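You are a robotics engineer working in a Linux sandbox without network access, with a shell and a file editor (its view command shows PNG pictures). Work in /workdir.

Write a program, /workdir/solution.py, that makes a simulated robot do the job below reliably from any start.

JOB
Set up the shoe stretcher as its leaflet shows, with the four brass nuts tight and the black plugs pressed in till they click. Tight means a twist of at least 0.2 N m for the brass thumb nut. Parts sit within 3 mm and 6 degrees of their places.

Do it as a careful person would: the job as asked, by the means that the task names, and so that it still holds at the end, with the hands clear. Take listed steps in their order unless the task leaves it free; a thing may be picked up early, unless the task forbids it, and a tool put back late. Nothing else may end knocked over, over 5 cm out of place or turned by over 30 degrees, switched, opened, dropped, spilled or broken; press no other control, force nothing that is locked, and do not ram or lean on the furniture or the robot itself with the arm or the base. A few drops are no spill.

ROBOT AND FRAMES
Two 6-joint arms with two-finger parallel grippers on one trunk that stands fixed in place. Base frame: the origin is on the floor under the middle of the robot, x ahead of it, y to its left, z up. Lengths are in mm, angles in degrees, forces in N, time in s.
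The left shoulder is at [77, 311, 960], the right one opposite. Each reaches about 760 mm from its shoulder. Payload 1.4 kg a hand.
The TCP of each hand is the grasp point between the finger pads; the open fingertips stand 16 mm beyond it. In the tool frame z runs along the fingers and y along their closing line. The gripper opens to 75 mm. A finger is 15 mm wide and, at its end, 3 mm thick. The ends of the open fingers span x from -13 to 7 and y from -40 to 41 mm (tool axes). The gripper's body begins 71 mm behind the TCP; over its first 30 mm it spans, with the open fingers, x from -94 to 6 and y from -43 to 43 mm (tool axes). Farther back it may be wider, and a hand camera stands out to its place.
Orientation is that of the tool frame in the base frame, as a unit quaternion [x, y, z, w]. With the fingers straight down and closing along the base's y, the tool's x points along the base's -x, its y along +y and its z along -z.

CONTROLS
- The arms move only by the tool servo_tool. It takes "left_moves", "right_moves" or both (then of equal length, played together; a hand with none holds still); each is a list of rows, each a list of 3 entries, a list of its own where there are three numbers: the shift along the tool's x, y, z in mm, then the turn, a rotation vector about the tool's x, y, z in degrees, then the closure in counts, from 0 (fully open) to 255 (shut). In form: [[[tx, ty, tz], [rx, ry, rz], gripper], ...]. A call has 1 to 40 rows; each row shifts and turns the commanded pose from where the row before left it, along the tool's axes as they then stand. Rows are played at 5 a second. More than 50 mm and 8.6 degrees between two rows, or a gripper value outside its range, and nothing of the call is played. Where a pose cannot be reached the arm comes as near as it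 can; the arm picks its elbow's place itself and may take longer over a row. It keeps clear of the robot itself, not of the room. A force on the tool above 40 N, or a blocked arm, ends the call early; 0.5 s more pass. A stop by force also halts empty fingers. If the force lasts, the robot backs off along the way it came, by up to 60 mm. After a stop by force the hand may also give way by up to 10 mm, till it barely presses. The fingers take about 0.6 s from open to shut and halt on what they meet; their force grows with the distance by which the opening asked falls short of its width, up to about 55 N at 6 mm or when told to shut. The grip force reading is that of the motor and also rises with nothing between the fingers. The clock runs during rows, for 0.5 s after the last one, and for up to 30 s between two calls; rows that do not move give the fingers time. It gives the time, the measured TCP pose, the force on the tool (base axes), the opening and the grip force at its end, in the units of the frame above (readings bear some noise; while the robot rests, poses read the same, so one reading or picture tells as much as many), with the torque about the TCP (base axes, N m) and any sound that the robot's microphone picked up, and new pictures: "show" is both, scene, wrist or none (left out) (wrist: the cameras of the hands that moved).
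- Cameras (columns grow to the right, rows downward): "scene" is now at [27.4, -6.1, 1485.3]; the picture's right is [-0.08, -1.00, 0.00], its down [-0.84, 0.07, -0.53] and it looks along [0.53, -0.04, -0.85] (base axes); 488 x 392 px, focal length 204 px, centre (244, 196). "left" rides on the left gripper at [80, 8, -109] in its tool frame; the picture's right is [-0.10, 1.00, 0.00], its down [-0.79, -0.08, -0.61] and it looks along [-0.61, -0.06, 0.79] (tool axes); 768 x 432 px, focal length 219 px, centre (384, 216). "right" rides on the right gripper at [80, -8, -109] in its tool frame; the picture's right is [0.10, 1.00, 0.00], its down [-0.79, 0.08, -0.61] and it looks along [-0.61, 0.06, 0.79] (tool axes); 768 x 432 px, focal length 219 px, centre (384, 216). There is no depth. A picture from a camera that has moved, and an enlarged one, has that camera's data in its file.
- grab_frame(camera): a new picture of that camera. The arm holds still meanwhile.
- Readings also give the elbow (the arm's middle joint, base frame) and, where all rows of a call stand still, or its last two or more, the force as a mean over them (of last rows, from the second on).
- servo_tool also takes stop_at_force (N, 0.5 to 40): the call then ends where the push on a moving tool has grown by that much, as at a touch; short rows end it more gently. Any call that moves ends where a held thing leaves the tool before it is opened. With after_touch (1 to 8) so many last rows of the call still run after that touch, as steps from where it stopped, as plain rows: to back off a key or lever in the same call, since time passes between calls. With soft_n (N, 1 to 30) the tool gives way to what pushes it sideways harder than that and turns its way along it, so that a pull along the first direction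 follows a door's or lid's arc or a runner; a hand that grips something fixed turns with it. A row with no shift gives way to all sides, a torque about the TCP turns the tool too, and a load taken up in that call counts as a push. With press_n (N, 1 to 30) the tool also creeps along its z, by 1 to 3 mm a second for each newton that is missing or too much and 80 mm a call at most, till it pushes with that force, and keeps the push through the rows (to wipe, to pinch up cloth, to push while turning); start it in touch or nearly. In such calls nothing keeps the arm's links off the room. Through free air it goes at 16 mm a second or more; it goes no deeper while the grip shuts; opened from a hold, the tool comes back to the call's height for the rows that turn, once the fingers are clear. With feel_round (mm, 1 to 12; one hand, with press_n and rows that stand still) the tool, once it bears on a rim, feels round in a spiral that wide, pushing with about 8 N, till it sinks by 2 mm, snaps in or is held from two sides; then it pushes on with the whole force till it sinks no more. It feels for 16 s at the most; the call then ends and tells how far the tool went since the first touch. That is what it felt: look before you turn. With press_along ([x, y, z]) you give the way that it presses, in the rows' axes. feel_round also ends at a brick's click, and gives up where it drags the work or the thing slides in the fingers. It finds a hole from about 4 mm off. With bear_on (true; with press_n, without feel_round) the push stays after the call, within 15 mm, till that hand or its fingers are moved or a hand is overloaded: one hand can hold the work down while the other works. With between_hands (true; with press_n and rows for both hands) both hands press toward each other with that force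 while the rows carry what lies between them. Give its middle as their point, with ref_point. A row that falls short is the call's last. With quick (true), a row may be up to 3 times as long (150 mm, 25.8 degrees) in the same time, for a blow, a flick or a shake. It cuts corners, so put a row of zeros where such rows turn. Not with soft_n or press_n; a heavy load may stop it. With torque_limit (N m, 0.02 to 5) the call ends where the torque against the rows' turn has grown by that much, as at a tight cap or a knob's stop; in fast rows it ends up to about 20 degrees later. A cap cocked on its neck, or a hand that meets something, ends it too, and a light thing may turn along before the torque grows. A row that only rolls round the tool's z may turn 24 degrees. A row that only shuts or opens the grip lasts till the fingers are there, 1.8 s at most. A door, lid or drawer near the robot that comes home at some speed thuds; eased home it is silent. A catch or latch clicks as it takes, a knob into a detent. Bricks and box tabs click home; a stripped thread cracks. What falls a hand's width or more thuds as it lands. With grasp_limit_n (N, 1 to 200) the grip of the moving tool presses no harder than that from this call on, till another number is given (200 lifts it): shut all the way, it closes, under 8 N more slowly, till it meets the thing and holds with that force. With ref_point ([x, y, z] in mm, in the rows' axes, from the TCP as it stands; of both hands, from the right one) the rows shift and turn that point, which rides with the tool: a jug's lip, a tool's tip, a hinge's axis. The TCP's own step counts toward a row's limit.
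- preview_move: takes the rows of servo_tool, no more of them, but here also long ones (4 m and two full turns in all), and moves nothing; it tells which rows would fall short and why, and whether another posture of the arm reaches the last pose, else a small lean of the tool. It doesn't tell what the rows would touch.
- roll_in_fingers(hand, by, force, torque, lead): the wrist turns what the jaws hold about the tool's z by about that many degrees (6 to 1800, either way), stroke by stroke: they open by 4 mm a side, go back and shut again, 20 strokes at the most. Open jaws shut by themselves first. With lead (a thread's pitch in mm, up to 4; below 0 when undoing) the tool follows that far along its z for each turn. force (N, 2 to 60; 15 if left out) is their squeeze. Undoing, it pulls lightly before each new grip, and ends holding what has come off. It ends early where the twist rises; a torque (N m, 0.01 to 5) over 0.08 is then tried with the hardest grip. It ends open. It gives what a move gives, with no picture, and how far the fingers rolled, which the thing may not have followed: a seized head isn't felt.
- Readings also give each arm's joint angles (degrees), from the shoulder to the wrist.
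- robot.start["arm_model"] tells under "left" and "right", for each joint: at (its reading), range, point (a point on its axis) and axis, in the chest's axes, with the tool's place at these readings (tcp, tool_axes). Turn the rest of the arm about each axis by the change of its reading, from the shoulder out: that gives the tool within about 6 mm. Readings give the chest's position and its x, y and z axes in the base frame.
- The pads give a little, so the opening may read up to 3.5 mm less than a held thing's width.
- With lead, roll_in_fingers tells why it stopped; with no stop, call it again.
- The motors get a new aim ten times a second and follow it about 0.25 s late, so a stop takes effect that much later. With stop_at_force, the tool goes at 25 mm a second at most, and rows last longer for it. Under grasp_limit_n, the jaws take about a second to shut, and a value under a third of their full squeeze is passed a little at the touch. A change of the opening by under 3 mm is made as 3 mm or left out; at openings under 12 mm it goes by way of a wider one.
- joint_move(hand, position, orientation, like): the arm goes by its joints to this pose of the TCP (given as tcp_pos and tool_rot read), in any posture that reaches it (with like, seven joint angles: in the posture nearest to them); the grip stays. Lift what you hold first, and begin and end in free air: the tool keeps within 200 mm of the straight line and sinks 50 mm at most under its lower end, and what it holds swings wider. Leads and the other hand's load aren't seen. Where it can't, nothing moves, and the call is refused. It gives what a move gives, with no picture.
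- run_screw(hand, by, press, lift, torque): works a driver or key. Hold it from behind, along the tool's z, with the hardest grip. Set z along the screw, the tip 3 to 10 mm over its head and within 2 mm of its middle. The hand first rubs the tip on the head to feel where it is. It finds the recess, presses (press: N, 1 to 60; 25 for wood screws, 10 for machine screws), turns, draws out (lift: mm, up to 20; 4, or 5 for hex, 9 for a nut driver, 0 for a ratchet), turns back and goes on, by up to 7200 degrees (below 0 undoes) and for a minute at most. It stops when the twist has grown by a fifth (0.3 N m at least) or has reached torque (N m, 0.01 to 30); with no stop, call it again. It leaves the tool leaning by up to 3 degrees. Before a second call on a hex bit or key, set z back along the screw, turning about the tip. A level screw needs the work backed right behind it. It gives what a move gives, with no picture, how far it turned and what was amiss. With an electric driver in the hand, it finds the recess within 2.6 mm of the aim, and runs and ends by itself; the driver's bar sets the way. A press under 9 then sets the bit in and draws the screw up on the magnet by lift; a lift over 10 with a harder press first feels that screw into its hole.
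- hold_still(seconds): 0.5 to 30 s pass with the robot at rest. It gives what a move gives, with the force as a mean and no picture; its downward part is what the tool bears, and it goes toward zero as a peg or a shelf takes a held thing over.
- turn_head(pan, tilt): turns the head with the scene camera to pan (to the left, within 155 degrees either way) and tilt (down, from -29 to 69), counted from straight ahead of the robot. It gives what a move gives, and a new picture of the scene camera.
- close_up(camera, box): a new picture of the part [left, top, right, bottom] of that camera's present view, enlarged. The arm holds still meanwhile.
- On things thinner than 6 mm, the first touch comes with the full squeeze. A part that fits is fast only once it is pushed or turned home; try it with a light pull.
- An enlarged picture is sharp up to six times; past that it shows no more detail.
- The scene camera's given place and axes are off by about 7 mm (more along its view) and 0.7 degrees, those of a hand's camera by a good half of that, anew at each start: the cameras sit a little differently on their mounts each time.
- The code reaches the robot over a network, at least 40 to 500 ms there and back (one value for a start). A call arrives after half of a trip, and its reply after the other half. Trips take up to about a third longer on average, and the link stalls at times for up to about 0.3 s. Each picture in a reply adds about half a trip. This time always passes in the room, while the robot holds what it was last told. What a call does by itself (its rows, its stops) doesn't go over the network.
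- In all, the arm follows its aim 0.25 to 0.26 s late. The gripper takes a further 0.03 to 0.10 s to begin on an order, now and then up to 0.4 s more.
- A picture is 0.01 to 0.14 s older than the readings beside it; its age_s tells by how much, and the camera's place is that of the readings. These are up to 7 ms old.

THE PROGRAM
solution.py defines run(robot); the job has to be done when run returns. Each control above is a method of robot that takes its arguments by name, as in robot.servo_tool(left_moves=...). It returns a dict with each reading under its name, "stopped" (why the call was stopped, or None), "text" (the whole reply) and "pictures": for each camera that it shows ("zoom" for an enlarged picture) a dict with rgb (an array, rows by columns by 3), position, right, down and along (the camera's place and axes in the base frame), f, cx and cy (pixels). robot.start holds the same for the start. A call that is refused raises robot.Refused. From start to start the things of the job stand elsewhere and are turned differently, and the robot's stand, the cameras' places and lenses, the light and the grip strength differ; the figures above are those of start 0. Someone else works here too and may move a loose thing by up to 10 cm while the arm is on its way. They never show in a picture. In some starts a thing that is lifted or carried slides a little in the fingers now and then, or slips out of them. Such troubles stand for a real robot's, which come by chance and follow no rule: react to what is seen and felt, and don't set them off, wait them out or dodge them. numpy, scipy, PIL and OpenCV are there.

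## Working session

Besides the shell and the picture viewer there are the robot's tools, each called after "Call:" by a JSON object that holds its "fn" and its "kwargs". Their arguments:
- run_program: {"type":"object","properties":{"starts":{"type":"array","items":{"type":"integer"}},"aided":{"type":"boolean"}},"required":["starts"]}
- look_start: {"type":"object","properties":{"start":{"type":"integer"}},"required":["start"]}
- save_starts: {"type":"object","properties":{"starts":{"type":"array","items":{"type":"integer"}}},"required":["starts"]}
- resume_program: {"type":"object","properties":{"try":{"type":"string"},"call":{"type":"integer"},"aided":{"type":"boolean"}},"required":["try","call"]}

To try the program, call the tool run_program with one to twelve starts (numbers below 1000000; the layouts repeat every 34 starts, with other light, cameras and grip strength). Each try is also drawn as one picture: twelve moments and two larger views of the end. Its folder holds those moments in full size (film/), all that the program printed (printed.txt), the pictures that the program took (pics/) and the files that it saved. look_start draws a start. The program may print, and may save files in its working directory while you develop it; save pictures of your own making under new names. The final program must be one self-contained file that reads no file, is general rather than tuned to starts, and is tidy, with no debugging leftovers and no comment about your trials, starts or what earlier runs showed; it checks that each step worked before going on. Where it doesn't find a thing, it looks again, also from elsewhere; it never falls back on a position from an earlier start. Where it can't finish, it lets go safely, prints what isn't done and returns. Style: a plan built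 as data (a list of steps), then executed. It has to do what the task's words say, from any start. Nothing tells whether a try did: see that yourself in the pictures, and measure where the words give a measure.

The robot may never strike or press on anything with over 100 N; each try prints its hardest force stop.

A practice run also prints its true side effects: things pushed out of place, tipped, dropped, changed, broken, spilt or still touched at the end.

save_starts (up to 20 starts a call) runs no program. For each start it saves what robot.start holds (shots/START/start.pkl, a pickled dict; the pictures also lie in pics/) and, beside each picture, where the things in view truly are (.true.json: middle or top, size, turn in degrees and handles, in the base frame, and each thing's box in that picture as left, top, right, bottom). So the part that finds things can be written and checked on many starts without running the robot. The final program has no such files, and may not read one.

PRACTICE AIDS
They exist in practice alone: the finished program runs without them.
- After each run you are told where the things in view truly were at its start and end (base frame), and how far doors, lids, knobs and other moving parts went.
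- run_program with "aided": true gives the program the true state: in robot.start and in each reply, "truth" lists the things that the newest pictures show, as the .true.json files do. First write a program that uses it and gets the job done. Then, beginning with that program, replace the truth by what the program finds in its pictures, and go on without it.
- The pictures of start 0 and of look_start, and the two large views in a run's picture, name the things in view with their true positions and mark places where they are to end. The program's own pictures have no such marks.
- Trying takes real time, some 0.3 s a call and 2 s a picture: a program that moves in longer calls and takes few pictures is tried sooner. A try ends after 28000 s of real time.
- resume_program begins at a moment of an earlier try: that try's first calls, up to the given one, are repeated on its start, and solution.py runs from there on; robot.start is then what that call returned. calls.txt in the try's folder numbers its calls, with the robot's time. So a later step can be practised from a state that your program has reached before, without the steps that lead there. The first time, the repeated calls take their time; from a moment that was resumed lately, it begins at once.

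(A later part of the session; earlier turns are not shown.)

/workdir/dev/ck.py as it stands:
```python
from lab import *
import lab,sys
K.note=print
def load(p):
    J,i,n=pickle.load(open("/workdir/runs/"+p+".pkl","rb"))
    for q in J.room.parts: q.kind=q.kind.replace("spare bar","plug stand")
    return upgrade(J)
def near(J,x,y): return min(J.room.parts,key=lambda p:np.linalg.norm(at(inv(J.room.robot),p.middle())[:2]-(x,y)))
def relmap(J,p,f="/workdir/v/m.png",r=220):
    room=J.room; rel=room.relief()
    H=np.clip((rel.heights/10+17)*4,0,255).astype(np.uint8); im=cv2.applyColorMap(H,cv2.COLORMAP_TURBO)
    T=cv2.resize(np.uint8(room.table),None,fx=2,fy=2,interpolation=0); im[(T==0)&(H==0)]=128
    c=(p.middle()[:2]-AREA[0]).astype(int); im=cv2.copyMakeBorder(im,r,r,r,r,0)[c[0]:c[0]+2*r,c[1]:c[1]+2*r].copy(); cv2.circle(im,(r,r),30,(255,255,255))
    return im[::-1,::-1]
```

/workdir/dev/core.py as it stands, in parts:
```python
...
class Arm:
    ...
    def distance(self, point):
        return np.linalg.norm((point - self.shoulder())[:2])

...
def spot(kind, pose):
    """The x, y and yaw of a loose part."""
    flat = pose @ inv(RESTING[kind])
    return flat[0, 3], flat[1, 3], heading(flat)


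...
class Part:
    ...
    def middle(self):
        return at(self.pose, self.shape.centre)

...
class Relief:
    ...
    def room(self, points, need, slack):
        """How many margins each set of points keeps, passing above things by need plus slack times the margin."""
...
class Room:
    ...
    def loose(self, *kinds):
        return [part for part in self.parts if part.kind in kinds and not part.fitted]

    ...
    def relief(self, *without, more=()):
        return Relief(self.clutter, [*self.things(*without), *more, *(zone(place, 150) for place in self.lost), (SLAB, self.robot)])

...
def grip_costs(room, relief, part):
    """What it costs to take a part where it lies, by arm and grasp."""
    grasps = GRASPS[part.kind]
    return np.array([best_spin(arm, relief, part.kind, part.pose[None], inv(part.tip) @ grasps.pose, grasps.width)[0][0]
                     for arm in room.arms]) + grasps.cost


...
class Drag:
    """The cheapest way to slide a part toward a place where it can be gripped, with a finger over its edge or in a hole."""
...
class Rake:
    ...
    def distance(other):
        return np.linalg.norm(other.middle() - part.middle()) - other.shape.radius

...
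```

View /workdir/v/m.png

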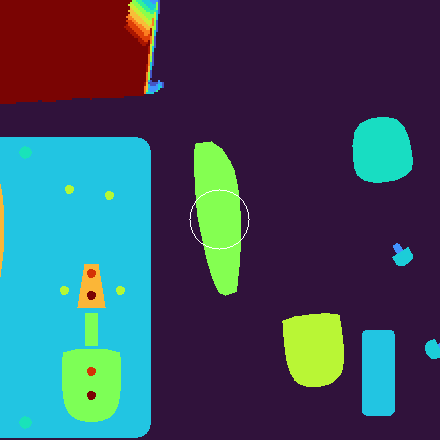

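```bash
cd /workdir && sed -n '/^666 DROP/,$p' runs/072_start21/notes.txt | cut -c1-200 | head -60; echo; sed -n '/^633 DROP/,$p' runs/072_start14/notes.txt | cut -c1-200 | head -70
```

```text
666 DROP plug [ 589.7  150.6 1005. ]
666 TROUBLE stand a plug in the outer toe half (right stretcher) dropped on purpose
678 newcomers lost [216.5 269.3]
678 route plug left 12.62 None False
681 rival [46.1 45.7]
681 loose plug 1.00 1.00 5.63 0.00 [  -1.7   -1.4 -248.5]
681 route plug left 12.60 None False
684 sink [-1.2 -3.2 -2. ] [0. 0. 0.]
685 sink [1.2 0.8 2.2] [-1.9 -0.2 -1.1]
687 sink [1.1 1.7 1.3] [-1.4 -0.4 -0.3]
689 sink [-0.3 -0.  -0.1] [-0.8 -0.5  0.1]
690 touched 18.00
691    ! servo_tool stopped in row 2 (left hand): the held thing left the tool; the commanded pose is now the measured one
693 gripped 0.00 20.79
695 TROUBLE stand a plug in the outer toe half (right stretcher) the plug was missed
695 route plug left 13.19 None False
698 rival [0.]
698 loose plug 0.00 0.00 0.00 0.00 [0. 0. 0.]
700 rival [0.]
700 loose plug 0.00 0.00 0.00 0.00 [0. 0. 0.]
701 round [(1.73, 0, array([ 25. , -40.5,  -0.1])), (1.0, 0, array([-40.4, -62.9,  -0.1]))]
702 rival [99.1 50.4]
702 loose plug 1.00 1.00 6.08 0.00 [ 0.6 -0.1 -2.3]
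702 route plug left inf None True
702 in the way []
704 rival [96.9]
704 loose plug 0.97 0.97 5.44 0.00 [-0.9  1.6  0.2]
704 TROUBLE stand a plug in the outer toe half (right stretcher) no way to grip the plug was found
704 route plug left inf None True
704 in the way []
706 rival [97.]
706 loose plug 0.97 0.97 5.72 0.00 [0.3 0.1 0.2]
706 route plug left inf None True
706 in the way []
708 rival [91.3]
708 loose plug 0.91 0.91 5.48 0.00 [ 1.9 -2.  -1.1]
708 TROUBLE stand a plug in the outer toe half (right stretcher) no way to grip the plug was found
708 route plug left inf None True
708 in the way []
710 rival [91.7]
710 loose plug 0.92 0.92 5.52 0.00 [-1.6  0.8  0.3]
710 route plug left inf None True
710 in the way []
712 rival [96.9]
712 loose plug 0.97 0.97 5.44 0.00 [-0.8  1.2  0.6]
712 TROUBLE stand a plug in the outer toe half (right stretcher) no way to grip the plug was found
712 route plug left inf None True
712 in the way []
714 rival [97.]
714 loose plug 0.97 0.97 5.72 0.00 [0.4 0.1 0.4]
714 route plug left inf None True
714 in the way []
716 rival [91.7]
716 loose plug 0.92 0.92 5.50 0.00 [ 2.6 -2.4 -1.2]
716 TROUBLE stand a plug in the outer toe half (right stretcher) no way to grip the plug was found
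716 route plug left inf None True
716 in the way []
718 rival [91.7]
718 loose plug 0.92 0.92 5.52 0.00 [-2.2  1.1  0.4]
718 route plug left inf None True

633 DROP plug [511.9 438.1 924.6]
633 TROUBLE stand a plug in the outer toe half (right stretcher) dropped on purpose
645 newcomers [ 282.8 -198.2] [224. 581.] [308. 254.] lost [138.7 406.7]
645 route plug left 3.25 None True
648 rival [80.6 49.7]
648 loose plug 0.97 0.97 5.14 90.00 [ -2.4   1.4 -42.6]
648 route plug left inf None False
648 in the way []
650 rival [95.5]
650 loose plug 1.00 1.00 4.88 90.00 [ 0.6 -2.3 -0.1]
650 TROUBLE stand a plug in the outer toe half (right stretcher) no way to grip the plug was found
650 route plug left inf None False
650 in the way []
652 rival [95.5]
652 loose plug 1.00 1.00 4.85 90.00 [-0.1  1.  -0.2]
652 route plug left inf None False
652 in the way []
654 rival [89.6]
654 loose plug 0.94 0.94 4.75 90.00 [-0.2 -1.8 -5. ]
654 TROUBLE stand a plug in the outer toe half (right stretcher) no way to grip the plug was found
654 route plug left inf None False
654 in the way []
656 rival [90.5]
656 loose plug 0.95 0.95 4.75 90.00 [1.1 0.3 4.5]
656 route plug left inf None False
656 in the way []
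658 rival [95.5]
658 loose plug 1.00 1.00 4.85 90.00 [-0.6  0.3  0.1]
658 TROUBLE stand a plug in the outer toe half (right stretcher) no way to grip the plug was found
658 route plug left inf None False
658 in the way []
660 rival [61.7 40.1]
660 loose plug 0.68 0.68 3.44 90.00 [ 1.7 -0.3 37.8]
661 round [(1.39, 0, array([ 1.4,  1.7, -2. ]))]
662 rival [48.9 44.6]
662 loose plug 0.68 0.68 3.45 90.00 [   0.2   -0.  -102.4]
662 route plug left inf None False
662 in the way ['heel block', 'nut']
662 route heel block left 0.60 None True
665 rival [147.4]
665 loose heel block 0.99 1.00 6.06 0.00 [ 0.4 -0.2 -0.4]
665 route heel block left 0.60 None True
667 sink [-2.8  0.4  2. ] [0. 0. 0.]
668 sink [-1.2  0.4 -0.6] [-1.5  0.4  1.1]
669 gripped 57.60 58.00
670 set down 0.20 0.40 [-80. 266.  20.]
672 laid [ 1.8 -1.3  3.2 -0.1  0.3  0.3] [-1.3 -1.4  6.6]
675 route plug left inf None False
675 in the way ['nut']
675 route nut left 0.67 None True
678 rival [161.]
678 loose nut 1.00 1.00 7.62 0.00 [-0.8 -0.2  0. ]
678 route nut left 0.60 None True
680 sink [ 0.7 -2.8  2.6] [0. 0. 0.]
681 sink [-0.2 -1.8  0.6] [-0.4 -1.5  1.4]
683 sink [-2.2 -1.3 -0.1] [-0.8 -2.1  1.7]
685 sink [-2.2 -1.1 -0.3] [-1.6 -2.1  1.6]
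687 sink [ 0.   0.9 -0.2] [-2.3 -2.1  1.5]
688 touched 26.40
689 gripped 25.60 27.00
690 set down 0.20 0.40 [-10. 190.   0.]
692 laid [ 1.7 -1.8  3.6  0.2  0.3  0.1] [ 0.2 -1.1  2.4]
695 route plug left 11.70 None False
698 rival [90.  80.3]
698 loose plug 0.95 0.95 4.97 90.00 [-2.8 -0.1 -6.1]
698 route plug left inf None False
698 in the way []
700 rival [95.5]
700 loose plug 1.00 1.00 4.85 90.00 [ 0.6  0.5 -0. ]
700 TROUBLE stand a plug in the outer toe half (right stretcher) no way to grip the plug was found
```

```bash
cd /workdir && awk '$1>=860 && $1<=1010' runs/072_start26/notes.txt | cut -c1-180 | head -70; echo; awk '$1>=540 && $1<=940' runs/072_start33/notes.txt | cut -c1-180 | grep -v "plate\|held\|peck" | head -90
```

```text
861 held plug 1.00 1.00 [ 1.5  0.1  2.2  0.8 -0.4  0.3]
861 held plug 1.00 1.00 [ 1.5  0.1  2.2  0.8 -0.4  0.3]
861 held plug 1.00 1.00 [ 1.5  0.1  2.9  0.3 -3.5  0.8]
861 fit cost inf
861 set down 0.23 4.83 [ -80. -190.   60.]
863 laid [-2.2  2.1  4.1  0.   0.  -0. ] [-0.7  2.2  7.8]
866 route plug right 2.10 None True
870 rival [100.]
870 loose plug 1.00 1.00 6.12 0.00 [-1.2 -0.4 -0.2]
870 route plug right 2.10 None True
872 sink [-1.2 -2.9 -1.9] [0. 0. 0.]
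873 sink [-0.1 -0.2 -0.7] [-1.1  1.4 -1.1]
874 touched 17.20
875 gripped 16.40 18.16
877 held plug 1.00 1.00 [-0.7 -0.  -0.5 -0.2  0.5  0.5]
877 held plug 1.00 1.00 [-0.7 -0.  -0.5 -0.2  0.5  0.5]
877 held plug 1.00 1.00 [-0.7 -0.  -0.7 -0.2  0.9  0.7]
877 fit cost 1.26
879 plate 0.33 0.04 84.70 [ 0.9  0.1 -0.2  0.   0.2 -0.1]
880 held plug 1.00 1.00 [-0.  -0.  -0.  -0.   0.3  0. ]
880 held plug 1.00 1.00 [-0.  -0.  -0.  -0.   0.3  0. ]
880 held plug 1.00 1.00 [-0.1 -0.  -0.  -0.   0.6  0. ]
882 peck [-1.3  3.6  0.9] [0. 0.] [0. 0. 0.] [-0.3  0.3  0.6] [-1.   1.2  4.9]
884 peck [-0.9  1.7  0.8] [0. 0.] [-0.7  2.   0. ] [-0.3  0.3  0.4] [-0.9  0.2  4.9]
886 peck [-1.  -1.1 -6.3] [0. 0.] [-1.1  2.6  0. ] [-0.1  0.2  0.2] [-2.3 -1.9  3.6]
887 in [ 0.1  0.5  2.5 -0.3  0.2  0.2] [-4.3 -5.4  2.6]
890 fitted plug 0.90 0.90 46.46 [-0.1  0.6  1.3 -0.1  0.2 -0. ]
890 STEP 17 stand a plug in the outer toe half (left stretcher) True cpu 4
890 CHECKPOINT s17
890 route plug right 9.32 None False
893 rival [94.6 35. ]
893 loose plug 0.95 0.95 5.78 0.00 [-4.3  0.2 -0.2]
893 route plug right 9.08 None False
895 sink [3.2 6.  8.6] [0. 0. 0.]
897 sink [-2.1 -1.8 -1.3] [2.2 1.  2.2]
898 sink [-0.5 -0.7 -0.2] [1.3 1.1 1.8]
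899 touched 21.70
900 gripped 21.10 22.10
902 held plug 0.53 0.53 [ 0.7 -0.3  0.1  0.4  0.4  0.4]
902 held plug 0.50 0.50 [ 0.6 -0.4  0.   0.3  0.4  0.7]
902 held plug 1.00 1.00 [-0.5 -0.1 -0.6  1.5  4.1 17.5]
902 fit cost inf
902 set down 0.63 5.23 [-130. -200.  180.]
905 DROP plug [ 582.3 -397.8  794.1]
905 TROUBLE stand a plug in the outer toe half (right stretcher) dropped on purpose
921 newcomers [352. 192.] lost [ 167.4 -337.4]
921 route plug right 5.81 None False
924 rival [64.2 56.8]
924 loose plug 0.95 0.95 4.96 90.00 [  -1.8   -0.8 -295.8]
924 route plug left inf None False
924 in the way []
926 rival [84.1]
926 loose plug 0.89 0.89 4.43 90.00 [ 1.2  0.5 -5.9]
926 TROUBLE stand a plug in the outer toe half (right stretcher) no way to grip the plug was found
926 route plug left inf None False
926 in the way []
928 rival [86.7]
928 loose plug 0.91 0.91 4.49 90.00 [-1.1  0.4 -6.3]
928 route plug left inf None False
928 in the way []
930 rival [90.8]
930 loose plug 0.95 0.95 4.76 90.00 [-0.1 -0.6  0.8]
930 TROUBLE stand a plug in the outer toe half (right stretcher) no way to grip the plug was found
930 route plug left inf None False
930 in the way []
932 rival [92.7]
932 loose plug 0.97 0.97 5.20 90.00 [ 1.5  0.1 -5.2]
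932 route plug left inf None False
932 in the way []
934 rival [95.5]

540 in [-0.4  0.8  4.8  0.2  0.5 -0.1] [-6.9 -0.5  6.5]
543 fitted plug 1.00 1.00 58.51 [ 0.3 -0.3 -0.5  0.2  0.1  0. ]
543 STEP 15 stand a plug in the inner toe half (right stretcher) True cpu 4
543 CHECKPOINT s15
543 route plug left 5.37 None False
547 rival [99.  50.5]
547 loose plug 0.99 0.99 5.64 0.00 [-0.9 -0.8  0.5]
547 route plug left 5.37 None False
549 sink [-0.1  0.3 -0.9] [0. 0. 0.]
550 sink [-1.2  0.2 -1.1] [ 0.   0.2 -0.5]
551 touched 17.30
552 gripped 16.80 18.16
554 fit cost inf
554 set down 0.23 4.83 [ -14.  224. -120.]
556 laid [-0.1  2.4  4.1 -0.3  0.   0.1] [-0.2  0.5  4.9]
559 route plug left 2.10 None True
562 rival [100.]
562 loose plug 1.00 1.00 5.90 0.00 [-1.7 -0.1 -0.2]
562 route plug left 2.10 None True
564 sink [-1.2  1.7 -1.3] [0. 0. 0.]
565 sink [-0.   1.7 -0.8] [-1.2 -0.1 -0.7]
567 sink [ 0.   1.2 -0.8] [-1.7  0.2 -1. ]
568 touched 17.30
569 gripped 16.30 18.16
571 fit cost 1.26
579 in [-0.7  0.   2.7 -0.1  0.5 -0. ] [-5.3  4.7  5.8]
582 fitted plug 0.88 0.88 44.62 [-0.1  0.1  1.4 -0.1 -0.   0. ]
582 STEP 17 stand a plug in the outer toe half (left stretcher) True cpu 4
582 CHECKPOINT s17
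582 route plug left 10.71 None False
585 rival [35.7 29.8]
585 loose plug 0.42 0.42 2.44 30.00 [-1.1  0.8 63.8]
587 rival [35.4 34.3]
587 loose plug 0.79 0.79 4.11 68.00 [ -0.5   0.6 239.3]
587 route plug left inf None False
587 in the way []
590 rival [68.2 34.8]
590 loose plug 0.72 0.72 3.70 68.00 [-1.  -0.7 -1.6]
591 round [(1.18, 0, array([-2.7, -2.1, -2.3]))]
592 rival [34.2 34.3]
592 loose plug 0.72 0.72 3.71 68.00 [ -0.3  -0.3 237.3]
592 TROUBLE stand a plug in the outer toe half (right stretcher) no way to grip the plug was found
592 route plug left inf None False
592 in the way []
594 rival [69.1 38.6]
594 loose plug 0.73 0.73 3.70 68.00 [ 0.3  0.5 -2.1]
595 round [(1.3, 0, array([-1.9, -0.9, -2.3]))]
596 rival [49.3 38.9]
596 loose plug 0.74 0.74 3.77 68.00 [  0.3   0.  246. ]
596 route plug left inf None False
596 in the way []
598 rival [70.  53.3]
598 loose plug 0.74 0.74 3.80 68.00 [ 0.3  0.1 30.9]
599 round [(1.41, 0, array([-1.7, -1.8, -2.3]))]
600 rival [46.2 51.5]
600 loose plug 0.75 0.75 3.82 68.00 [ 0.   0.1 18.7]
600 TROUBLE stand a plug in the outer toe half (right stretcher) no way to grip the plug was found
600 route plug left 13.02 None False
603 rival [37.7 29.2]
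603 loose plug 0.48 0.48 2.62 68.00 [ 2.7 -0.3 88.6]
605 rival [47.7 26.3]
605 loose plug 0.55 0.55 2.79 30.00 [  0.9  -1.6 240.9]
606 round [(1.27, 0, array([ 2.9, -1.9, -2.3]))]
607 rival [48.7 29.3]
607 loose plug 0.57 0.57 3.08 30.00 [  -0.3   -0.  -119.3]
607 TROUBLE stand a plug in the outer toe half (right stretcher) the plug is not seen where it was
622 newcomers [-29. 146.] lost [-31.4 132.4]
649 route plug left 13.71 None False
653 rival [26.3 28.9]
653 loose plug 0.47 0.47 2.42 68.00 [ -1.    0.2 226.8]
655 rival [26.8 24.1]
655 loose plug 0.52 0.52 2.64 30.00 [ -1.3  -1.1 226.5]
656 round [(1.21, 0, array([1.8, 0.3, 0. ]))]
657 rival [24.1 29.3]
657 loose plug 0.48 0.48 2.38 68.00 [  0.7  -0.4 -75.3]
657 TROUBLE stand a plug in the outer toe half (right stretcher) the plug is not seen where it was
672 newcomers [301.  330.5] [-30. 146.] lost [-31.8 132.8]
702 route plug left 9.86 None False
706 rival [20.1 34.2]
706 loose plug 0.41 0.41 2.10 30.00 [  1.2  -3.3 284.3]
708 rival [29.8 19.8]
708 loose plug 0.38 0.38 2.10 30.00 [ 0.9 -4.9 67. ]
709 round [(0.98, 0, array([-1.3, -5. ,  0. ])), (0.9, 0, array([-127.1, -112. ,    0. ]))]
710 rival [31.2 31. ]
710 loose plug 0.38 0.38 2.09 30.00 [-0.2  0.9 63.2]
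710 TROUBLE stand a plug in the outer toe half (right stretcher) the plug is not seen where it was
725 newcomers [-98.  479.7] [-30. 146.] lost [-103.6  474.3]
754 route plug left 10.45 None False
758 rival [32.9 29.5]
758 loose plug 0.45 0.45 2.43 0.00 [-4.5 -4.  34.6]
```

```bash
cd /workdir/dev && cat > t72.py <<'E'
from ck import *
J=load("072_start21/ck/f19")
p=J.room.loose("plug")[0]
print(p.middle(), at(inv(J.room.robot),p.middle()), spot("plug",p.pose), [a.distance(p.middle()) for a in J.arms], J.room.lost)
rel=J.room.relief(p)
print(grip_costs(J.room,rel,p).min(), Drag(J.room,rel,p).cost)
a=relmap(J,p)
import glob
fs=sorted(glob.glob("/workdir/runs/072_start21/film/*")); print(fs)
cv2.imwrite("/workdir/v/m.png",a)
E
python3 t72.py; ls /workdir/runs/072_start21/pics | tail -8; ls /workdir/runs/072_start33/ov | awk '$1>="0584" && $1<="0660"' | tr '\n' ' '; cat ovs.py
```

```text
[271.4 245.4  -7.9] [644.7 126.7 749.1] (np.float64(272.550294245709), np.float64(247.08092672634004), np.float64(-123.97056972946402)) [np.float64(606.7715075545223), np.float64(717.5699215303679)] []
inf inf
['/workdir/runs/072_start21/film/00_0s.png', '/workdir/runs/072_start21/film/01_89s.png', '/workdir/runs/072_start21/film/02_136s.png', '/workdir/runs/072_start21/film/03_252s.png', '/workdir/runs/072_start21/film/04_376s.png', '/workdir/runs/072_start21/film/05_581s.png', '/workdir/runs/072_start21/film/06_687s.png', '/workdir/runs/072_start21/film/07_830s.png', '/workdir/runs/072_start21/film/08_968s.png', '/workdir/runs/072_start21/film/09_1138s.png', '/workdir/runs/072_start21/film/10_1240s.png', '/workdir/runs/072_start21/film/11_1386s.png']
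784_zoom.json
784_zoom.png
786_zoom.json
786_zoom.png
788_zoom.json
788_zoom.png
791_zoom.json
791_zoom.png
0585.jpg 0587.jpg 0590.jpg 0591.jpg 0592.jpg 0594.jpg 0595.jpg 0596.jpg 0598.jpg 0599.jpg 0600.jpg 0603.jpg 0605.jpg 0606.jpg 0607.jpg 0624.jpg 0627.jpg 0640.jpg 0644.jpg 0647.jpg 0649.jpg 0653.jpg 0655.jpg 0656.jpg 0657.jpg import cv2,numpy as np,sys
ims=[cv2.imread(f"/workdir/runs/{a.split('@')[0].replace('_','_start')}/ov/{int(a.split('@')[1]):04d}.jpg") for a in sys.argv[1:]]
ims=[cv2.putText(cv2.resize(i,(512,288),interpolation=cv2.INTER_AREA),a,(60,16),0,.5,(255,0,255),1) for i,a in zip(ims,sys.argv[1:])]
while len(ims)%3: ims.append(0*ims[0])
cv2.imwrite("/workdir/v/m.png",np.vstack([np.hstack(ims[i:i+3]) for i in range(0,len(ims),3)]))
```

View /workdir/v/m.png

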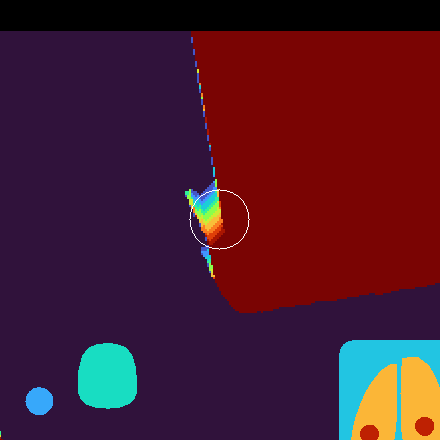

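```bash
cd /workdir && python3 dev/ovs.py 072_21@698 072_21@701 072_21@702 072_33@585 072_33@591 072_33@595 072_33@603 072_33@606 072_33@656
```

```text
(no output)
```

View /workdir/v/m.png

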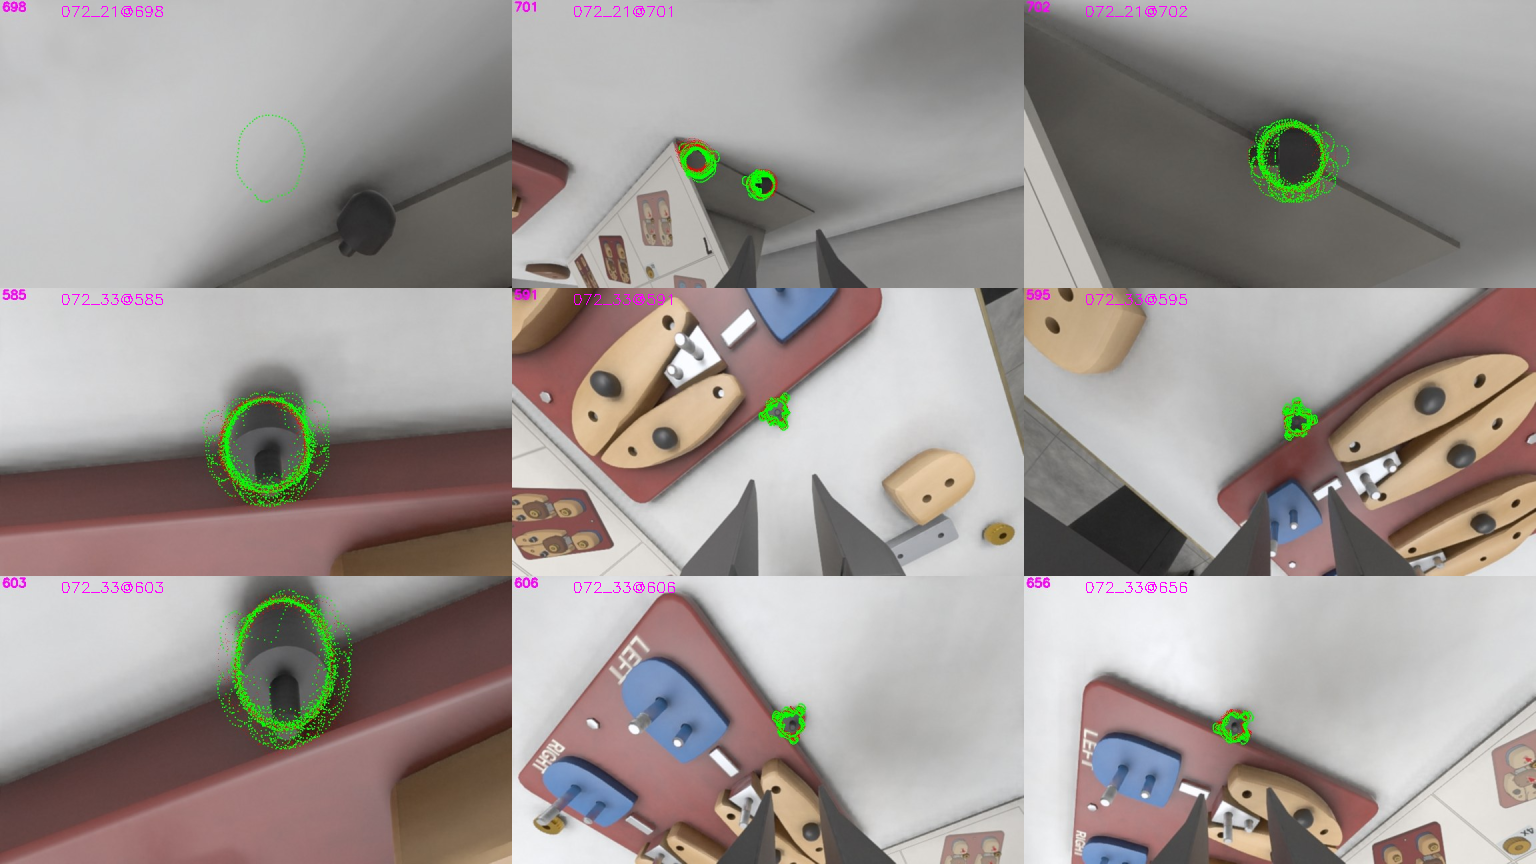

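```bash
cd /workdir && cat dev/grips.py; grep -h "TROUBLE" runs/0{56,57,62,71}_start*/notes.txt | sed 's/^[0-9]* TROUBLE //; s/(left stretcher)//; s/(right stretcher)//' | cut -c1-130 | sed 's/row [0-9]* ([a-z]* hand)//' | sort | uniq -c | sort -rn | head -60
```

```text
import glob,pickle,re,sys,numpy as np,collections
sys.path.insert(0,"/workdir/dev")
from core import *
rows=[]
for d in sorted(glob.glob("/workdir/runs/0[5-9]*_start*")):
    try: N=open(d+"/notes.txt").read().split("\n"); L={r["n"]:r for r in pickle.load(open(d+"/log.pkl","rb"))}
    except Exception: continue
    last=None
    for i,l in enumerate(N):
        m=re.match(r"(\d+) route (.*) (left|right) ([\d.]+|inf) (.*) (True|False|None)$",l)
        if m: last=m
        g=re.match(r"(\d+) gripped ([\d.-]+) ([\d.]+)",l)
        if g and last and int(g[1]) in L:
            r=L[int(g[1])]; h=last[3]; T=links(SIDES[h],r["q"][h])[6]
            nxt=" ".join(N[i+1:i+3]); slip="left the tool" in nxt
            rows.append((last[2],d.split("/")[-1],int(g[1]),float(g[2]),float(g[3]),round(180-float(lean(T))),T[2,0],last[6],slip))
pickle.dump(rows,open("/tmp/grips.pkl","wb"))
for kind in sorted({r[0] for r in rows}):
    R=[r for r in rows if r[0]==kind]; miss=[r for r in R if r[3]<5]
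    print(kind,len(R),"missed",len(miss),"slip",sum(r[8] for r in R))
    for r in miss: print("     ",r[1:6],"out" if r[6]<0 else "in",r[7])
print("wedge side holds: gap,tilt")
print(sorted((r[5]*(1 if r[6]<0 else -1),r[3]) for r in rows if r[0]=="wedge" and r[4]<30))
     26 fit the heel riser  no way to grip the heel riser was found
     12 stand a plug in the outer toe half  no way to grip the plug was found
     10 stand a plug in the outer toe half  the plug is not where it was
      8 fit the spreader wedge  the wedge was missed
      8 fit the heel riser  the arm did not get to its place
      7 fit the spreader wedge  the wedge is not where it was
      4 fit the heel riser  stopped in : the held thing left the tool; the commanded pose is now the measured one
      2 stand a plug in the outer toe half  no plug was found
      2 slip a nut over the heel post  stopped in : the held thing left the tool; the commanded pose is now the measured
      2 fit the spreader wedge  stopped in : the held thing left the tool; the commanded pose is now the measured one
      2 fit the inner toe half  stopped in : the held thing left the tool; the commanded pose is now the measured one
      2 fit the heel riser  the heel riser is not seen where it was
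      2 fit the heel riser  the heel riser could not be held the right way
      2 fit the heel block  stopped in : the held thing left the tool; the commanded pose is now the measured one
      1 stand a plug in the outer toe half  the plug is not seen where it was
      1 stand a plug in the outer toe half  the hand did not get to its place
      1 slip a nut over the instep post  the nut is not seen where it was
      1 slip a nut over the instep post  the nut did not catch
      1 slip a nut over the instep post  stopped in : the held thing left the tool; the commanded pose is now the measur
      1 slip a nut over the instep post  stopped in : the held thing left the tool; the commanded pose is now the measu
      1 slip a nut over the heel post  there is no place to lay the nut
      1 slip a nut over the heel post  the nut is not seen where it was
      1 press the outer plug till it clicks  stopped in : the force on the tool passed its limit at 40 N (the readings a
      1 press the inner plug till it clicks  the plug did not click
      1 fit the outer toe half  the left outer toe was missed
```

```bash
cd /workdir && cat src/c_vision.py src/d_arm.py
```

```text
# ---------------------------------------------------------------- vision


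class View:
    """A picture with its lens, white-balanced."""

    def __init__(self, picture, white=None):
        raw = np.asarray(picture["rgb"])
        self.f, self.centre = picture["f"], np.array([picture["cx"], picture["cy"]]) - .5
        self.size = np.array(raw.shape[1::-1])
        self.white = white_of(raw) if white is None else white
        self.rgb = cv2.GaussianBlur(raw.astype(np.float32), (0, 0), .7) / np.float32(self.white)
        u, _, v = np.linalg.svd(np.array([picture["right"], picture["down"], picture["along"]]).T)
        self.given = frame(u @ v, picture["position"])

    def pixels(self, points):
        return self.f * points[..., :2] / np.maximum(points[..., 2:], 1e-3) + self.centre

    def shows(self, points, margin=4):
        pixels = self.pixels(points)
        return (points[..., 2] > 10) & (pixels > margin).all(-1) & (pixels < self.size - 1 - margin).all(-1)

    def sample(self, pixels):
        pixels = pixels.astype(np.float32)
        return cv2.remap(self.rgb, pixels[..., 0], pixels[..., 1], cv2.INTER_LINEAR, borderMode=cv2.BORDER_REPLICATE)


def white_of(rgb):
    colours = cv2.blur(rgb, (3, 3))[::3, ::3].reshape(-1, 3).astype(float)
    colours = colours[colours.max(1) < 250]
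    colours = colours[colours.min(1) >= np.percentile(colours.min(1), 85)]
    return np.median(colours / colours.mean(1, keepdims=True), 0)


def tones(rgb):
    """Hue and saturation."""
    total = rgb.sum(-1) + 12
    a, b = (rgb[..., 0] - rgb[..., 1]) / total, (rgb[..., 1] - rgb[..., 2]) / total
    return np.degrees(np.arctan2(b, a)), np.hypot(a, b)


# Bands of hue with soft ends, and the saturations from which each begins to count and counts in full.
HUES = {"red": [(-45, -25, 12, 22, .04, .11)], "wood": [(24, 36, 62, 70, .04, .10)],
        "brown": [(4, 12, 34, 46, .03, .08)], "blue": [(-165, -150, -105, -90, .06, .16)],
        "brass": [(45, 60, 95, 110, .15, .25), (72, 82, 102, 115, .06, .11)]}


def likeness(stuff, rgb):
    hue, saturation = tones(rgb)
    if stuff in HUES:
        return np.max([np.minimum(ramp(hue, a, b), ramp(hue, d, c)) * ramp(saturation, pale, full)
                       for a, b, c, d, pale, full in HUES[stuff]], 0)
    if stuff == "steel":
        return ramp(saturation, .17, .06)
    return -1.6 * np.log(rgb.max(-1) + 8)


def find_edges(view, stuff, pixels, normals, reach):
    """How far along its normal each point has an edge with stuff on the inner side, and how clearly."""
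    w = 3
    steps = np.arange(-reach - w, reach + w + 1.)
    rgb = view.sample(pixels[:, None] + steps[:, None] * normals[:, None])
    change = np.linalg.norm(rgb[:, w + 1:1 - w] - rgb[:, w - 1:-w - 1], axis=-1)
    contrast = change / (rgb[:, w:-w].mean(-1) + 30)
    if stuff == "grey":
        clear = ramp(contrast, 0, .3)
    elif stuff == "brass":
        clear = 1.2 * np.sqrt(contrast)
    else:
        sums = np.cumsum(np.pad(likeness(stuff, rgb), ((0, 0), (1, 0))), 1)
        k = np.arange(w, len(steps) - w)
        clear = np.minimum((sums[:, k] - sums[:, k - w] - sums[:, k + w + 1] + sums[:, k + 1]) / w, 1)
    steps, rows = steps[w:-w], np.arange(len(pixels))
    k = (clear * (1 - .4 * (steps / reach) ** 2)).argmax(1)
    strength = ramp(clear[rows, k], .2, .6)
    k = np.clip((change * (np.abs(steps - steps[k][:, None]) <= 1)).argmax(1), 1, len(steps) - 2)
    a, b, c = change[rows, k - 1], change[rows, k], change[rows, k + 1]
    return steps[k] + np.clip(.5 * (a - c) / np.minimum(a - 2 * b + c, -1e-3), -.6, .6), strength


def visible_edges(view, shape, pose, cover):
    """The shape's outline and hole rims that the view should show, by stuff; cover: (shape, pose) in the way."""
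    eye = inv(pose)[:3, 3]
    groups = [(solid.stuff, solid.outline(eye)) for solid in shape.solids]
    groups += [("hole", rim) for rim in shape.rims(eye)]
    stuffs = np.concatenate([np.full(len(group[0]), stuff, "U5") for stuff, group in groups])
    owner = np.concatenate([np.full(len(group[0]), i) for i, (_, group) in enumerate(groups)])
    points, along, out, length = (np.concatenate(column) for column in zip(*(group for _, group in groups)))
    keep = view.shows(at(pose, points))
    keep &= (stuffs != "steel") | (out[:, 2] > -.5)
    for i, solid in enumerate(shape.solids if len(shape.solids) > 1 else ()):
        test = keep & (owner != i) & (stuffs != "hole")
        keep[test] = ~solid.hides(eye, points[test], .4)
        if solid.stuff == "black":
            keep[test & keep] = ~solid.hides(eye, eye + 2 * (points[test & keep] - eye), .4)
    for other, other_pose in cover:
        into = inv(other_pose) @ pose
        for solid in other.solids:
            keep[keep] = ~solid.hides(at(into, eye), at(into, points[keep]), 1.)
    return stuffs[keep], points[keep], along[keep], out[keep], length[keep]


class Fit:
    """A pose of a shape in a camera: what the picture tells of it, and how much of the outline bears it out."""

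    def __init__(self, pose, told=np.zeros((6, 6)), share=0., length=0., holes=0.):
        self.pose, self.told, self.share, self.length, self.holes = pose, told, share, length, holes


def track(view, shape, guess, doubt, cover=(), widths=(6, 3, 1.5, 1)):
    """Fits the shape's pose in the camera to the picture's edges, searching within widths (mm) in turn."""
    pose, prior, fit = guess, np.linalg.inv(doubt), Fit(guess)
    for width in widths:
        stuffs, points, along, out, length = visible_edges(view, shape, pose, cover)
        if len(points) < 6:
            return Fit(pose)
        seen = at(pose, points)
        normals = np.cross(seen, along @ pose[:3, :3].T)
        normals = unit(normals[:, :2] * np.sign((normals * (out @ pose[:3, :3].T)).sum(1))[:, None])
        pixels, scale = view.pixels(seen), view.f / seen[:, 2]
        strength = np.zeros(len(points))
        for stuff in np.unique(stuffs):
            k = stuffs == stuff
            reach = min(width, 4 if stuff == "hole" else 8 if stuff == "steel" else width) * np.median(scale[k])
            cue = "brass" if shape is SHAPES["nut"] else stuff
            offset, strength[k] = find_edges(view, cue, pixels[k], normals[k], int(np.clip(reach, 2, 60)))
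            pixels[k] += offset[:, None] * normals[k]
        strength *= (stuffs != "steel") | (width <= 8)
        length = length * np.linalg.norm(np.cross(unit(seen), along @ pose[:3, :3].T), axis=1)
        noise = np.hypot(.35, scale * max(.2, width / 5))
        weight = strength * length / np.where(stuffs == "red", 12, np.where(np.isin(stuffs, ("hole", "steel")), 3, 6))
        for _ in range(4):
            seen = at(pose, points)
            miss = ((pixels - view.pixels(seen)) * normals).sum(1)
            pull = np.c_[normals, -(normals * seen[:, :2]).sum(1) / seen[:, 2]] * view.f / seen[:, 2:] @ pose[:3, :3]
            slope = np.c_[pull, np.radians(np.cross(points, pull))]
            trust = weight / noise ** 2 / (1 + (miss / noise / 2) ** 2) ** 2
            told = slope.T @ (trust[:, None] * slope)
            pose = pose @ twist(np.linalg.solve(told + prior, slope.T @ (trust * miss) - prior @ untwist(inv(guess) @ pose)))
        agree = length * (strength > .3) * (np.abs(miss) < .6 + np.where(stuffs == "brass", .9, .5) * scale)
        rims = np.isin(stuffs, ("hole", "steel"))
        share = agree.sum() / length.sum()
        fit = Fit(pose, told, share, agree.sum(), agree[rims].sum() / length[rims].sum() if rims.any() else share)
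    return fit


# ---------------------------------------------------------------- the arms

SIDES = {"left": -1, "right": 1}
LOWEST = np.array([-148, -88, 29, -88, 2, -118.])
HIGHEST = np.array([173, 118, 165, 88, 178, 118.])
PARKED = np.array([-60, -10, 105, 75, 90, 0.])
UPPER_ARM, FOREARM, ELBOW_OFFSET, WRIST, TCP = 264., 245., 60., 74., (44., 0., 166.4)
STIFFNESS = np.radians([80, 80, 80, 10, 10, 10])
MASSES = ((1, (0, 0, 130), 1.4), (2, (-50, 0, 125), 1.), (3, (0, 0, 50), .45), (4, (0, 0, 30), .4),
          (5, (0, 0, 70), .7))


class Trouble(Exception):
    """Something did not go as planned."""


def links(sign, q):
    """The frames of the six links and of the tool, in the robot's base frame."""
    steps = (shift(60, -300 * sign, 960) @ turn("z", sign * q[..., 0]), shift(x=20) @ turn("y", q[..., 1]),
             shift(z=UPPER_ARM) @ turn("y", q[..., 2]), shift(-ELBOW_OFFSET, 0, FOREARM) @ turn("y", q[..., 3]),
             shift(z=WRIST) @ turn("x", sign * (q[..., 4] - 90)), turn("z", sign * q[..., 5]), shift(*TCP))
    frames = [steps[0]]
    for step in steps[1:]:
        frames.append(frames[-1] @ step)
    return frames


def angles(sign, tool):
    """The joint angles for a tool pose in the robot's base frame; NaN beyond reach."""
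    wrist = (tool @ shift(*np.negative(TCP)))[..., :3, 3] - (60, -300 * sign, 960)
    swing = np.degrees(np.arctan2(wrist[..., 1], wrist[..., 0]))
    local = turn("z", -swing) @ tool
    aside = -np.degrees(np.arcsin(np.clip(local[..., 1, 2], -1, 1)))
    pitch = np.arctan2(local[..., 0, 2], local[..., 2, 2]) % (2 * np.pi)
    out = np.hypot(wrist[..., 0], wrist[..., 1]) - 20 - WRIST * np.sin(pitch)
    up = wrist[..., 2] - WRIST * np.cos(pitch)
    fore = np.hypot(FOREARM, ELBOW_OFFSET)
    cosine = (out ** 2 + up ** 2 - UPPER_ARM ** 2 - fore ** 2) / (2 * UPPER_ARM * fore)
    bend = np.arccos(np.where(np.abs(cosine) <= 1, cosine, np.nan))
    shoulder = np.degrees(np.arctan2(out, up) - np.arctan2(fore * np.sin(bend), UPPER_ARM + fore * np.cos(bend)))
    elbow = np.degrees(bend + np.arctan2(ELBOW_OFFSET, FOREARM))
    roll = heading(turn("x", -aside) @ turn("y", -np.degrees(pitch)) @ local)
    return np.stack([sign * swing, shoulder, elbow, np.degrees(pitch) - shoulder - elbow, 90 + sign * aside,
                     sign * roll], -1)


def joint_axes(sign, frames):
    return [factor * link[..., :3, k] for link, k, factor in zip(frames, (2, 1, 1, 1, 0, 2), (sign, 1, 1, 1, sign, sign))]


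def gravity(sign, q):
    """The torque (N m) of the arm's weight on each joint."""
    frames = links(sign, q)
    axes, torque = joint_axes(sign, frames), np.zeros(q.shape)
    for k, centre, mass in MASSES:
        place = (frames[k] @ np.append(centre, 1))[..., :3]
        for j in range(1, k + 1):
            arm = place - frames[j][..., :3, 3]
            torque[..., j] += mass * 9.81e-3 * (arm[..., 0] * axes[j][..., 1] - arm[..., 1] * axes[j][..., 0])
    return torque


def within(q, margin=3.):
    return ((q > LOWEST + margin) & (q < HIGHEST - margin)).all(-1)


def hand_pose(yaw, tilt):
    """Fingers down and closing across the heading yaw, leaning by tilt so that they point along it."""
    return turn("z", yaw) @ turn("y", 180 - np.asarray(tilt, float))


class Calibration:
    """Where a hand and its camera truly are for given joint readings, learnt from views of the plate.

    The unknowns: each joint's offset, sag under load and play, the camera's mount, and the arm's base.
    The arm is set up so that its offsets leave the hand's home place as read, which ties the base to them."""

    USUAL = np.r_[0, .2, -.5, 0, 0, 0, 0, .04, .06, .42, .55, 0, -.14, -.06, -.02, -.06, -.13, -.09,
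                  0, 0, 0, -.15, 0, 0, 1, 0, -1, 0, -.85, 0]
    DOUBT = spread(.5, .7, .6, 3.5, 1.5, 2.5, .001, .03, .05, .15, .3, .001, *[.04] * 6,
                   3, 3, 3.5, .3, .35, .35, 10, 10, 2.5, .35, .5, 1)
    WOBBLE = spread(.45, .45, .45, .1, .1, .1)

    def __init__(self, sign, base):
        self.sign, self.base = sign, base
        self.mount = frame(np.array([[.0998 * sign, -.7882, -.6073], [.995, .0791 * sign, .0609 * sign],
                                     [0, -.6103, .7922]]), (80, -7.8 * sign, -109.4))
        self.mount = twist(untwist(self.mount))
        self.tie = np.array([(0, -4.9 * sign, 0), (.5, 0, 1), (4.5, 0, 1.6), (4.15, 0, -.7), (0, 2.3 * sign, 0), (0, -.7 * sign, 0)])
        self.values, self.doubt = self.USUAL.copy(), self.DOUBT.copy()
        self.views, self.finger_views = [], []

    def tool(self, q, play, load=None, values=None):
        v = self.values if values is None else values
        load = gravity(self.sign, q) if load is None else load
        true = q + v[..., :6] + v[..., 6:12] * load + v[..., 12:18] * play
        return self.robot(v) @ links(self.sign, true)[6]

    def robot(self, values=None):
        v, shoulder = self.values if values is None else values, shift(60, -300 * self.sign, 960)
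        return self.base @ shoulder @ shift(*np.moveaxis(v[..., :6] @ self.tie, -1, 0)) @ twist(v[..., 24:30]) @ inv(shoulder)

    def frames(self, q):
        true = q + self.values[:6] + self.values[6:12] * gravity(self.sign, q)
        return [self.robot() @ link for link in links(self.sign, true)]

    def camera(self, values=None):
        return self.mount @ twist((self.values if values is None else values)[..., 18:24])

    def joints(self, tool, play=0.):
        v = self.values
        true = angles(self.sign, inv(self.robot()) @ tool)
        return true - v[:6] - v[6:12] * gravity(self.sign, true - v[:6]) - v[12:18] * play

    def varied(self):
        return self.values + np.vstack([np.zeros(30), .01 * np.eye(30)])

    def camera_doubt(self, q, play):
        """The covariance of the camera's pose, in its own frame."""
        cameras = self.tool(q, play, values=self.varied()) @ self.camera(self.varied())
        slope = untwist(inv(cameras[0]) @ cameras[1:]).T / .01
        return slope @ self.doubt @ slope.T + carried(self.WOBBLE, self.mount)

    def learn(self, q, play, fit):
        """Takes in a fit of the plate."""
        wobble = carried(self.WOBBLE, self.mount @ fit.pose)
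        told = np.linalg.inv(np.linalg.inv(fit.told + 1e-6 * np.eye(6)) + wobble)
        self.views.append((q, play.copy(), gravity(self.sign, q), fit.pose, np.linalg.cholesky(told).T))
        self.solve()

    def learn_fingers(self, fit):
        """Takes in a fit of the hand's own fingertips."""
        told = np.linalg.inv(np.linalg.inv(fit.told + 1e-6 * np.eye(6)) + spread(.3, .2, .3, .3, .3, .3))
        self.finger_views.append((fit.pose, np.linalg.cholesky(told).T))
        self.solve()

    def solve(self):
        prior = np.linalg.inv(self.DOUBT)
        for _ in range(3):
            varied, misses = self.varied()[:, None], []
            if self.views:
                q, play, load, pose, root = (np.array(column) for column in zip(*self.views))
                miss = untwist(self.tool(q, play, load, varied) @ self.camera(varied) @ pose)
                misses.append((root @ miss[..., None])[..., 0])
            if self.finger_views:
                pose, root = (np.array(column) for column in zip(*self.finger_views))
                misses.append((root @ untwist(self.camera(varied) @ pose)[..., None])[..., 0])
            miss = np.concatenate(misses, 1)
            slope = ((miss[1:] - miss[0]) / .01).reshape(30, -1).T
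            trust = np.repeat(1 / (1 + (miss[0] ** 2).sum(1) / 30), 6)
            self.doubt = np.linalg.inv(prior + slope.T @ (trust[:, None] * slope))
            self.values = self.values - self.doubt @ (slope.T @ (trust * miss[0].ravel()) + prior @ (self.values - self.USUAL))


def lag(sign, q, way):
    """How far a joint's command must lead it to move it that way against its friction."""
    load = gravity(sign, q)
    return way * (np.array([.28, .6, .8, 1.1, 1., .78]) + (0, .11, 0, .1, .1, 0) * np.abs(load)) - (0, .03, 0, 0, 0, 0) * load


class Arm:
    """One arm: its readings, its commanded pose, moves that allow for its friction, and tool poses that have failed."""

    def __init__(self, link, name):
        self.link, self.name, self.sign = link, name, SIDES[name]
        self.q, self.play, self.grip, self.white = None, np.zeros(6), 0, None
        self.calibration, self.bias, self.misses = Calibration(self.sign, np.eye(4)), np.zeros(3), 0
        self.shunned = []

    def read(self, reply):
        self.measured = frame(Rotation.from_quat(reply[self.name + "_tool_rot"]).as_matrix(), reply[self.name + "_tcp_pos"])
        coarse = np.delete(np.array(reply[self.name + "_joint angles"], float), 2)
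        tools = links(self.sign, coarse + np.vstack([np.zeros(6), .01 * np.eye(6)]))[6]
        scale = 1 / np.array([.1, .1, .1, .035, .035, .035])
        slope = (untwist(inv(tools[0]) @ tools[1:]) * scale).T / .01
        miss = untwist(inv(tools[0]) @ self.measured) * scale
        q = coarse + np.linalg.solve(slope.T @ slope + np.eye(6) / .03 ** 2, slope.T @ miss)
        if self.q is None:
            self.command = self.measured
        else:
            self.play = np.clip(self.play + (q - self.q) / .12, -1, 1)
        self.q, self.gap = q, reply[self.name + "_finger_gap"]
        self.force = np.array(reply.get(self.name + "_mean force", reply[self.name + "_force"]))
        self.torque = np.array(reply[self.name + "_ft_torque"])

    def tool(self):
        return self.calibration.tool(self.q, self.play)

    def camera(self):
        return self.tool() @ self.calibration.camera()

    def shoulder(self):
        return self.calibration.frames(self.q)[0][:3, 3]

    def distance(self, point):
        return np.linalg.norm((point - self.shoulder())[:2])

    def bearing(self, point):
        return np.degrees(np.arctan2(*(point - self.shoulder())[1::-1]))

    def correct(self, miss):
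        """Learns by how much the hand misses its aims at the place where it is."""
        self.misses += 1
        self.bias = np.clip(self.bias + np.clip(miss, -4, 4) * max(1 / (self.misses + .8), .3), -7, 7)

    def send(self, commands, grip=None, rest=2, **options):
        """Plays commanded joint angles, one row each; the reason if the robot stopped."""
        if not np.isfinite(commands).all():
            raise Trouble("the place is out of reach")
        self.grip = self.grip if grip is None else grip
        poses = list(links(self.sign, np.array(commands))[6]) if len(commands) else []
        rows = []
        for pose in poses:
            step = untwist(inv(self.command) @ pose)
            n = int(max(np.linalg.norm(step[:3]) / 45, np.linalg.norm(step[3:]) / 8)) + 1
            for k in range(n, 0, -1):
                step = untwist(inv(self.command) @ pose) / k
                rows.append([step[:3].tolist(), step[3:].tolist(), self.grip])
                self.command = self.command @ twist(step)
        rows += [[[0, 0, 0], [0, 0, 0], self.grip]] * rest
        for first in range(0, len(rows), 40):
            reply = self.link.call("servo_tool", **{self.name + "_moves": rows[first:first + 40]}, **options)
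            if reply["stopped"] or any("out of reach" in key for key in reply):
                for arm in self.link.arms.values():
                    arm.relax()
                if reply["stopped"] or first + 40 < len(poses):
                    return reply["stopped"] or "the arm fell short"
        return None

    def relax(self):
        """Makes the pose where the hand stands the commanded one."""
        self.command = self.measured
        try:
            self.link.call("joint_move", hand=self.name, position=self.command[:3, 3].tolist(),
                           orientation=Rotation.from_matrix(self.command[:3, :3]).as_quat().tolist())
        except self.link.robot.Refused:
            pass

    def yielding(self, q, point, force, torque=(0, 0, 0)):
        """How far the commands must lead the soft joints for the hand to exert this wrench at a world point."""
        frames, robot = links(self.sign, q), inv(self.calibration.base)
        point, force, torque = at(robot, point), robot[:3, :3] @ force, robot[:3, :3] @ torque
        return np.stack([(axis * (np.cross(point - link[..., :3, 3], force) / 1000 + torque)).sum(-1)
                         for link, axis in zip(frames, joint_axes(self.sign, frames))], -1) / STIFFNESS

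    def lead(self, path):
        """The commands that take the joints along a path of joint angles."""
        where, way, ways = self.q.copy(), np.zeros(6), []
        for q in path:
            moves = np.abs(q - where) > (.04, .04, .05, .1, .1, .2)
            way = np.where(moves, np.sign(q - where), way)
            where = np.where(moves, q, where)
            ways.append(way)
        return path + lag(self.sign, path, np.array(ways))

    def swing_path(self, start, end, step=30.):
        tools = links(self.sign, start + np.linspace(0, 1, 9)[:, None] * (end - start))[6]
        moves = untwist(inv(tools[:-1]) @ tools[1:])
        length = np.maximum(np.linalg.norm(moves[:, :3], axis=1), 5 * np.linalg.norm(moves[:, 3:], axis=1)).sum()
        return start + np.linspace(0, 1, int(length / step) + 2)[1:, None] * (end - start)

    def line_path(self, start, end, step):
        move = untwist(inv(start) @ end)
        n = int(max(np.linalg.norm(move[:3]), 3 * np.linalg.norm(move[3:])) / step) + 1
        poses = start @ twist(np.linspace(0, 1, n + 1)[:, None] * move)
        path = self.calibration.joints(poses)
        return self.calibration.joints(poses[1:], np.clip(self.play + (path[1:] - path[0]) / .12, -1, 1))

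    def swing(self, q, **options):
        return self.send(self.lead(self.swing_path(self.q, q)), **options)

    def line(self, end, step=8., **options):
        return self.send(self.lead(self.line_path(self.tool(), end, step)), **options)

    def set_grip(self, gap, **options):
        return self.send([], int(round(np.clip(255 * (1 - gap / 75), 0, 255))), **{"rest": 4} | options)

    def look(self, points=None):
        """A picture of the hand's camera, enlarged to the given world points."""
        if points is None:
            return View(self.link.call("grab_frame", camera=self.name)["pictures"][self.name], self.white)
        return self.link.zoom(self.name, at(inv(self.camera()), points), self.white)


class Link:
    """The robot, with every reply passed on to the arms."""

    def __init__(self, robot):
        self.robot, self.heard = robot, []
        self.lenses = {name: View(picture, np.ones(3)) for name, picture in robot.start["pictures"].items()}
        self.arms = {name: Arm(self, name) for name in SIDES}
        for arm in self.arms.values():
            arm.read(robot.start)

    def call(self, control, **arguments):
        reply = getattr(self.robot, control)(**arguments)
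        self.heard += [reply["heard"]] if "heard" in reply else []
        if "left_tcp_pos" in reply:
            for arm in self.arms.values():
                arm.read(reply)
        return reply

    def zoom(self, camera, points, white):
        """A picture enlarged to points given in the camera's frame."""
        lens = self.lenses[camera]
        pixels = np.clip(lens.pixels(points), 0, lens.size)
        half = lens.size * np.clip((np.ptp(pixels, axis=0) / lens.size).max(), 1 / 6, 1) / 2
        middle = np.clip((pixels.min(0) + pixels.max(0)) / 2, half, lens.size - half)
        corners = [int(round(v)) for v in (*(middle - half), *(middle + half))]
        return View(self.call("close_up", camera=camera, box=corners)["pictures"]["zoom"], white)

    def overview(self, points):
        """One large picture of the head's camera, joined from enlargements, that shows the points (base frame)."""
        picture = self.call("grab_frame", camera="scene")["pictures"]["scene"]
        lens, zoom = View(picture), 5
        pixels = np.clip(lens.pixels(at(inv(lens.given), points)), 0, lens.size)
        tile = lens.size // zoom
        count = np.minimum(np.ceil(np.ptp(pixels, axis=0) / (tile - 1)), zoom).astype(int)
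        size = count * (tile - 1) + 1
        corner = np.clip((pixels.min(0) + pixels.max(0) - size) / 2, 0, lens.size - size).astype(int)
        whole = dict(picture, rgb=np.zeros((*(size[::-1] * zoom), 3), np.uint8), f=lens.f * zoom,
                     cx=(picture["cx"] - corner[0]) * zoom, cy=(picture["cy"] - corner[1]) * zoom)
        for place in np.ndindex(*count):
            first = corner + place * (tile - 1)
            part = self.call("close_up", camera="scene", box=[*first.tolist(), *(first + tile).tolist()])["pictures"]["zoom"]
            k = whole["f"] / part["f"]
            move = [[k, 0, whole["cx"] - .5 - k * (part["cx"] - .5)], [0, k, whole["cy"] - .5 - k * (part["cy"] - .5)]]
            same = picture["rgb"][first[1]:first[1] + tile[1], first[0]:first[0] + tile[0]]
            cv2.warpAffine(cv2.convertScaleAbs(part["rgb"], alpha=same.mean() / part["rgb"].mean()), np.array(move),
                           whole["rgb"].shape[1::-1], whole["rgb"], cv2.INTER_LINEAR, cv2.BORDER_TRANSPARENT)
        return whole
```

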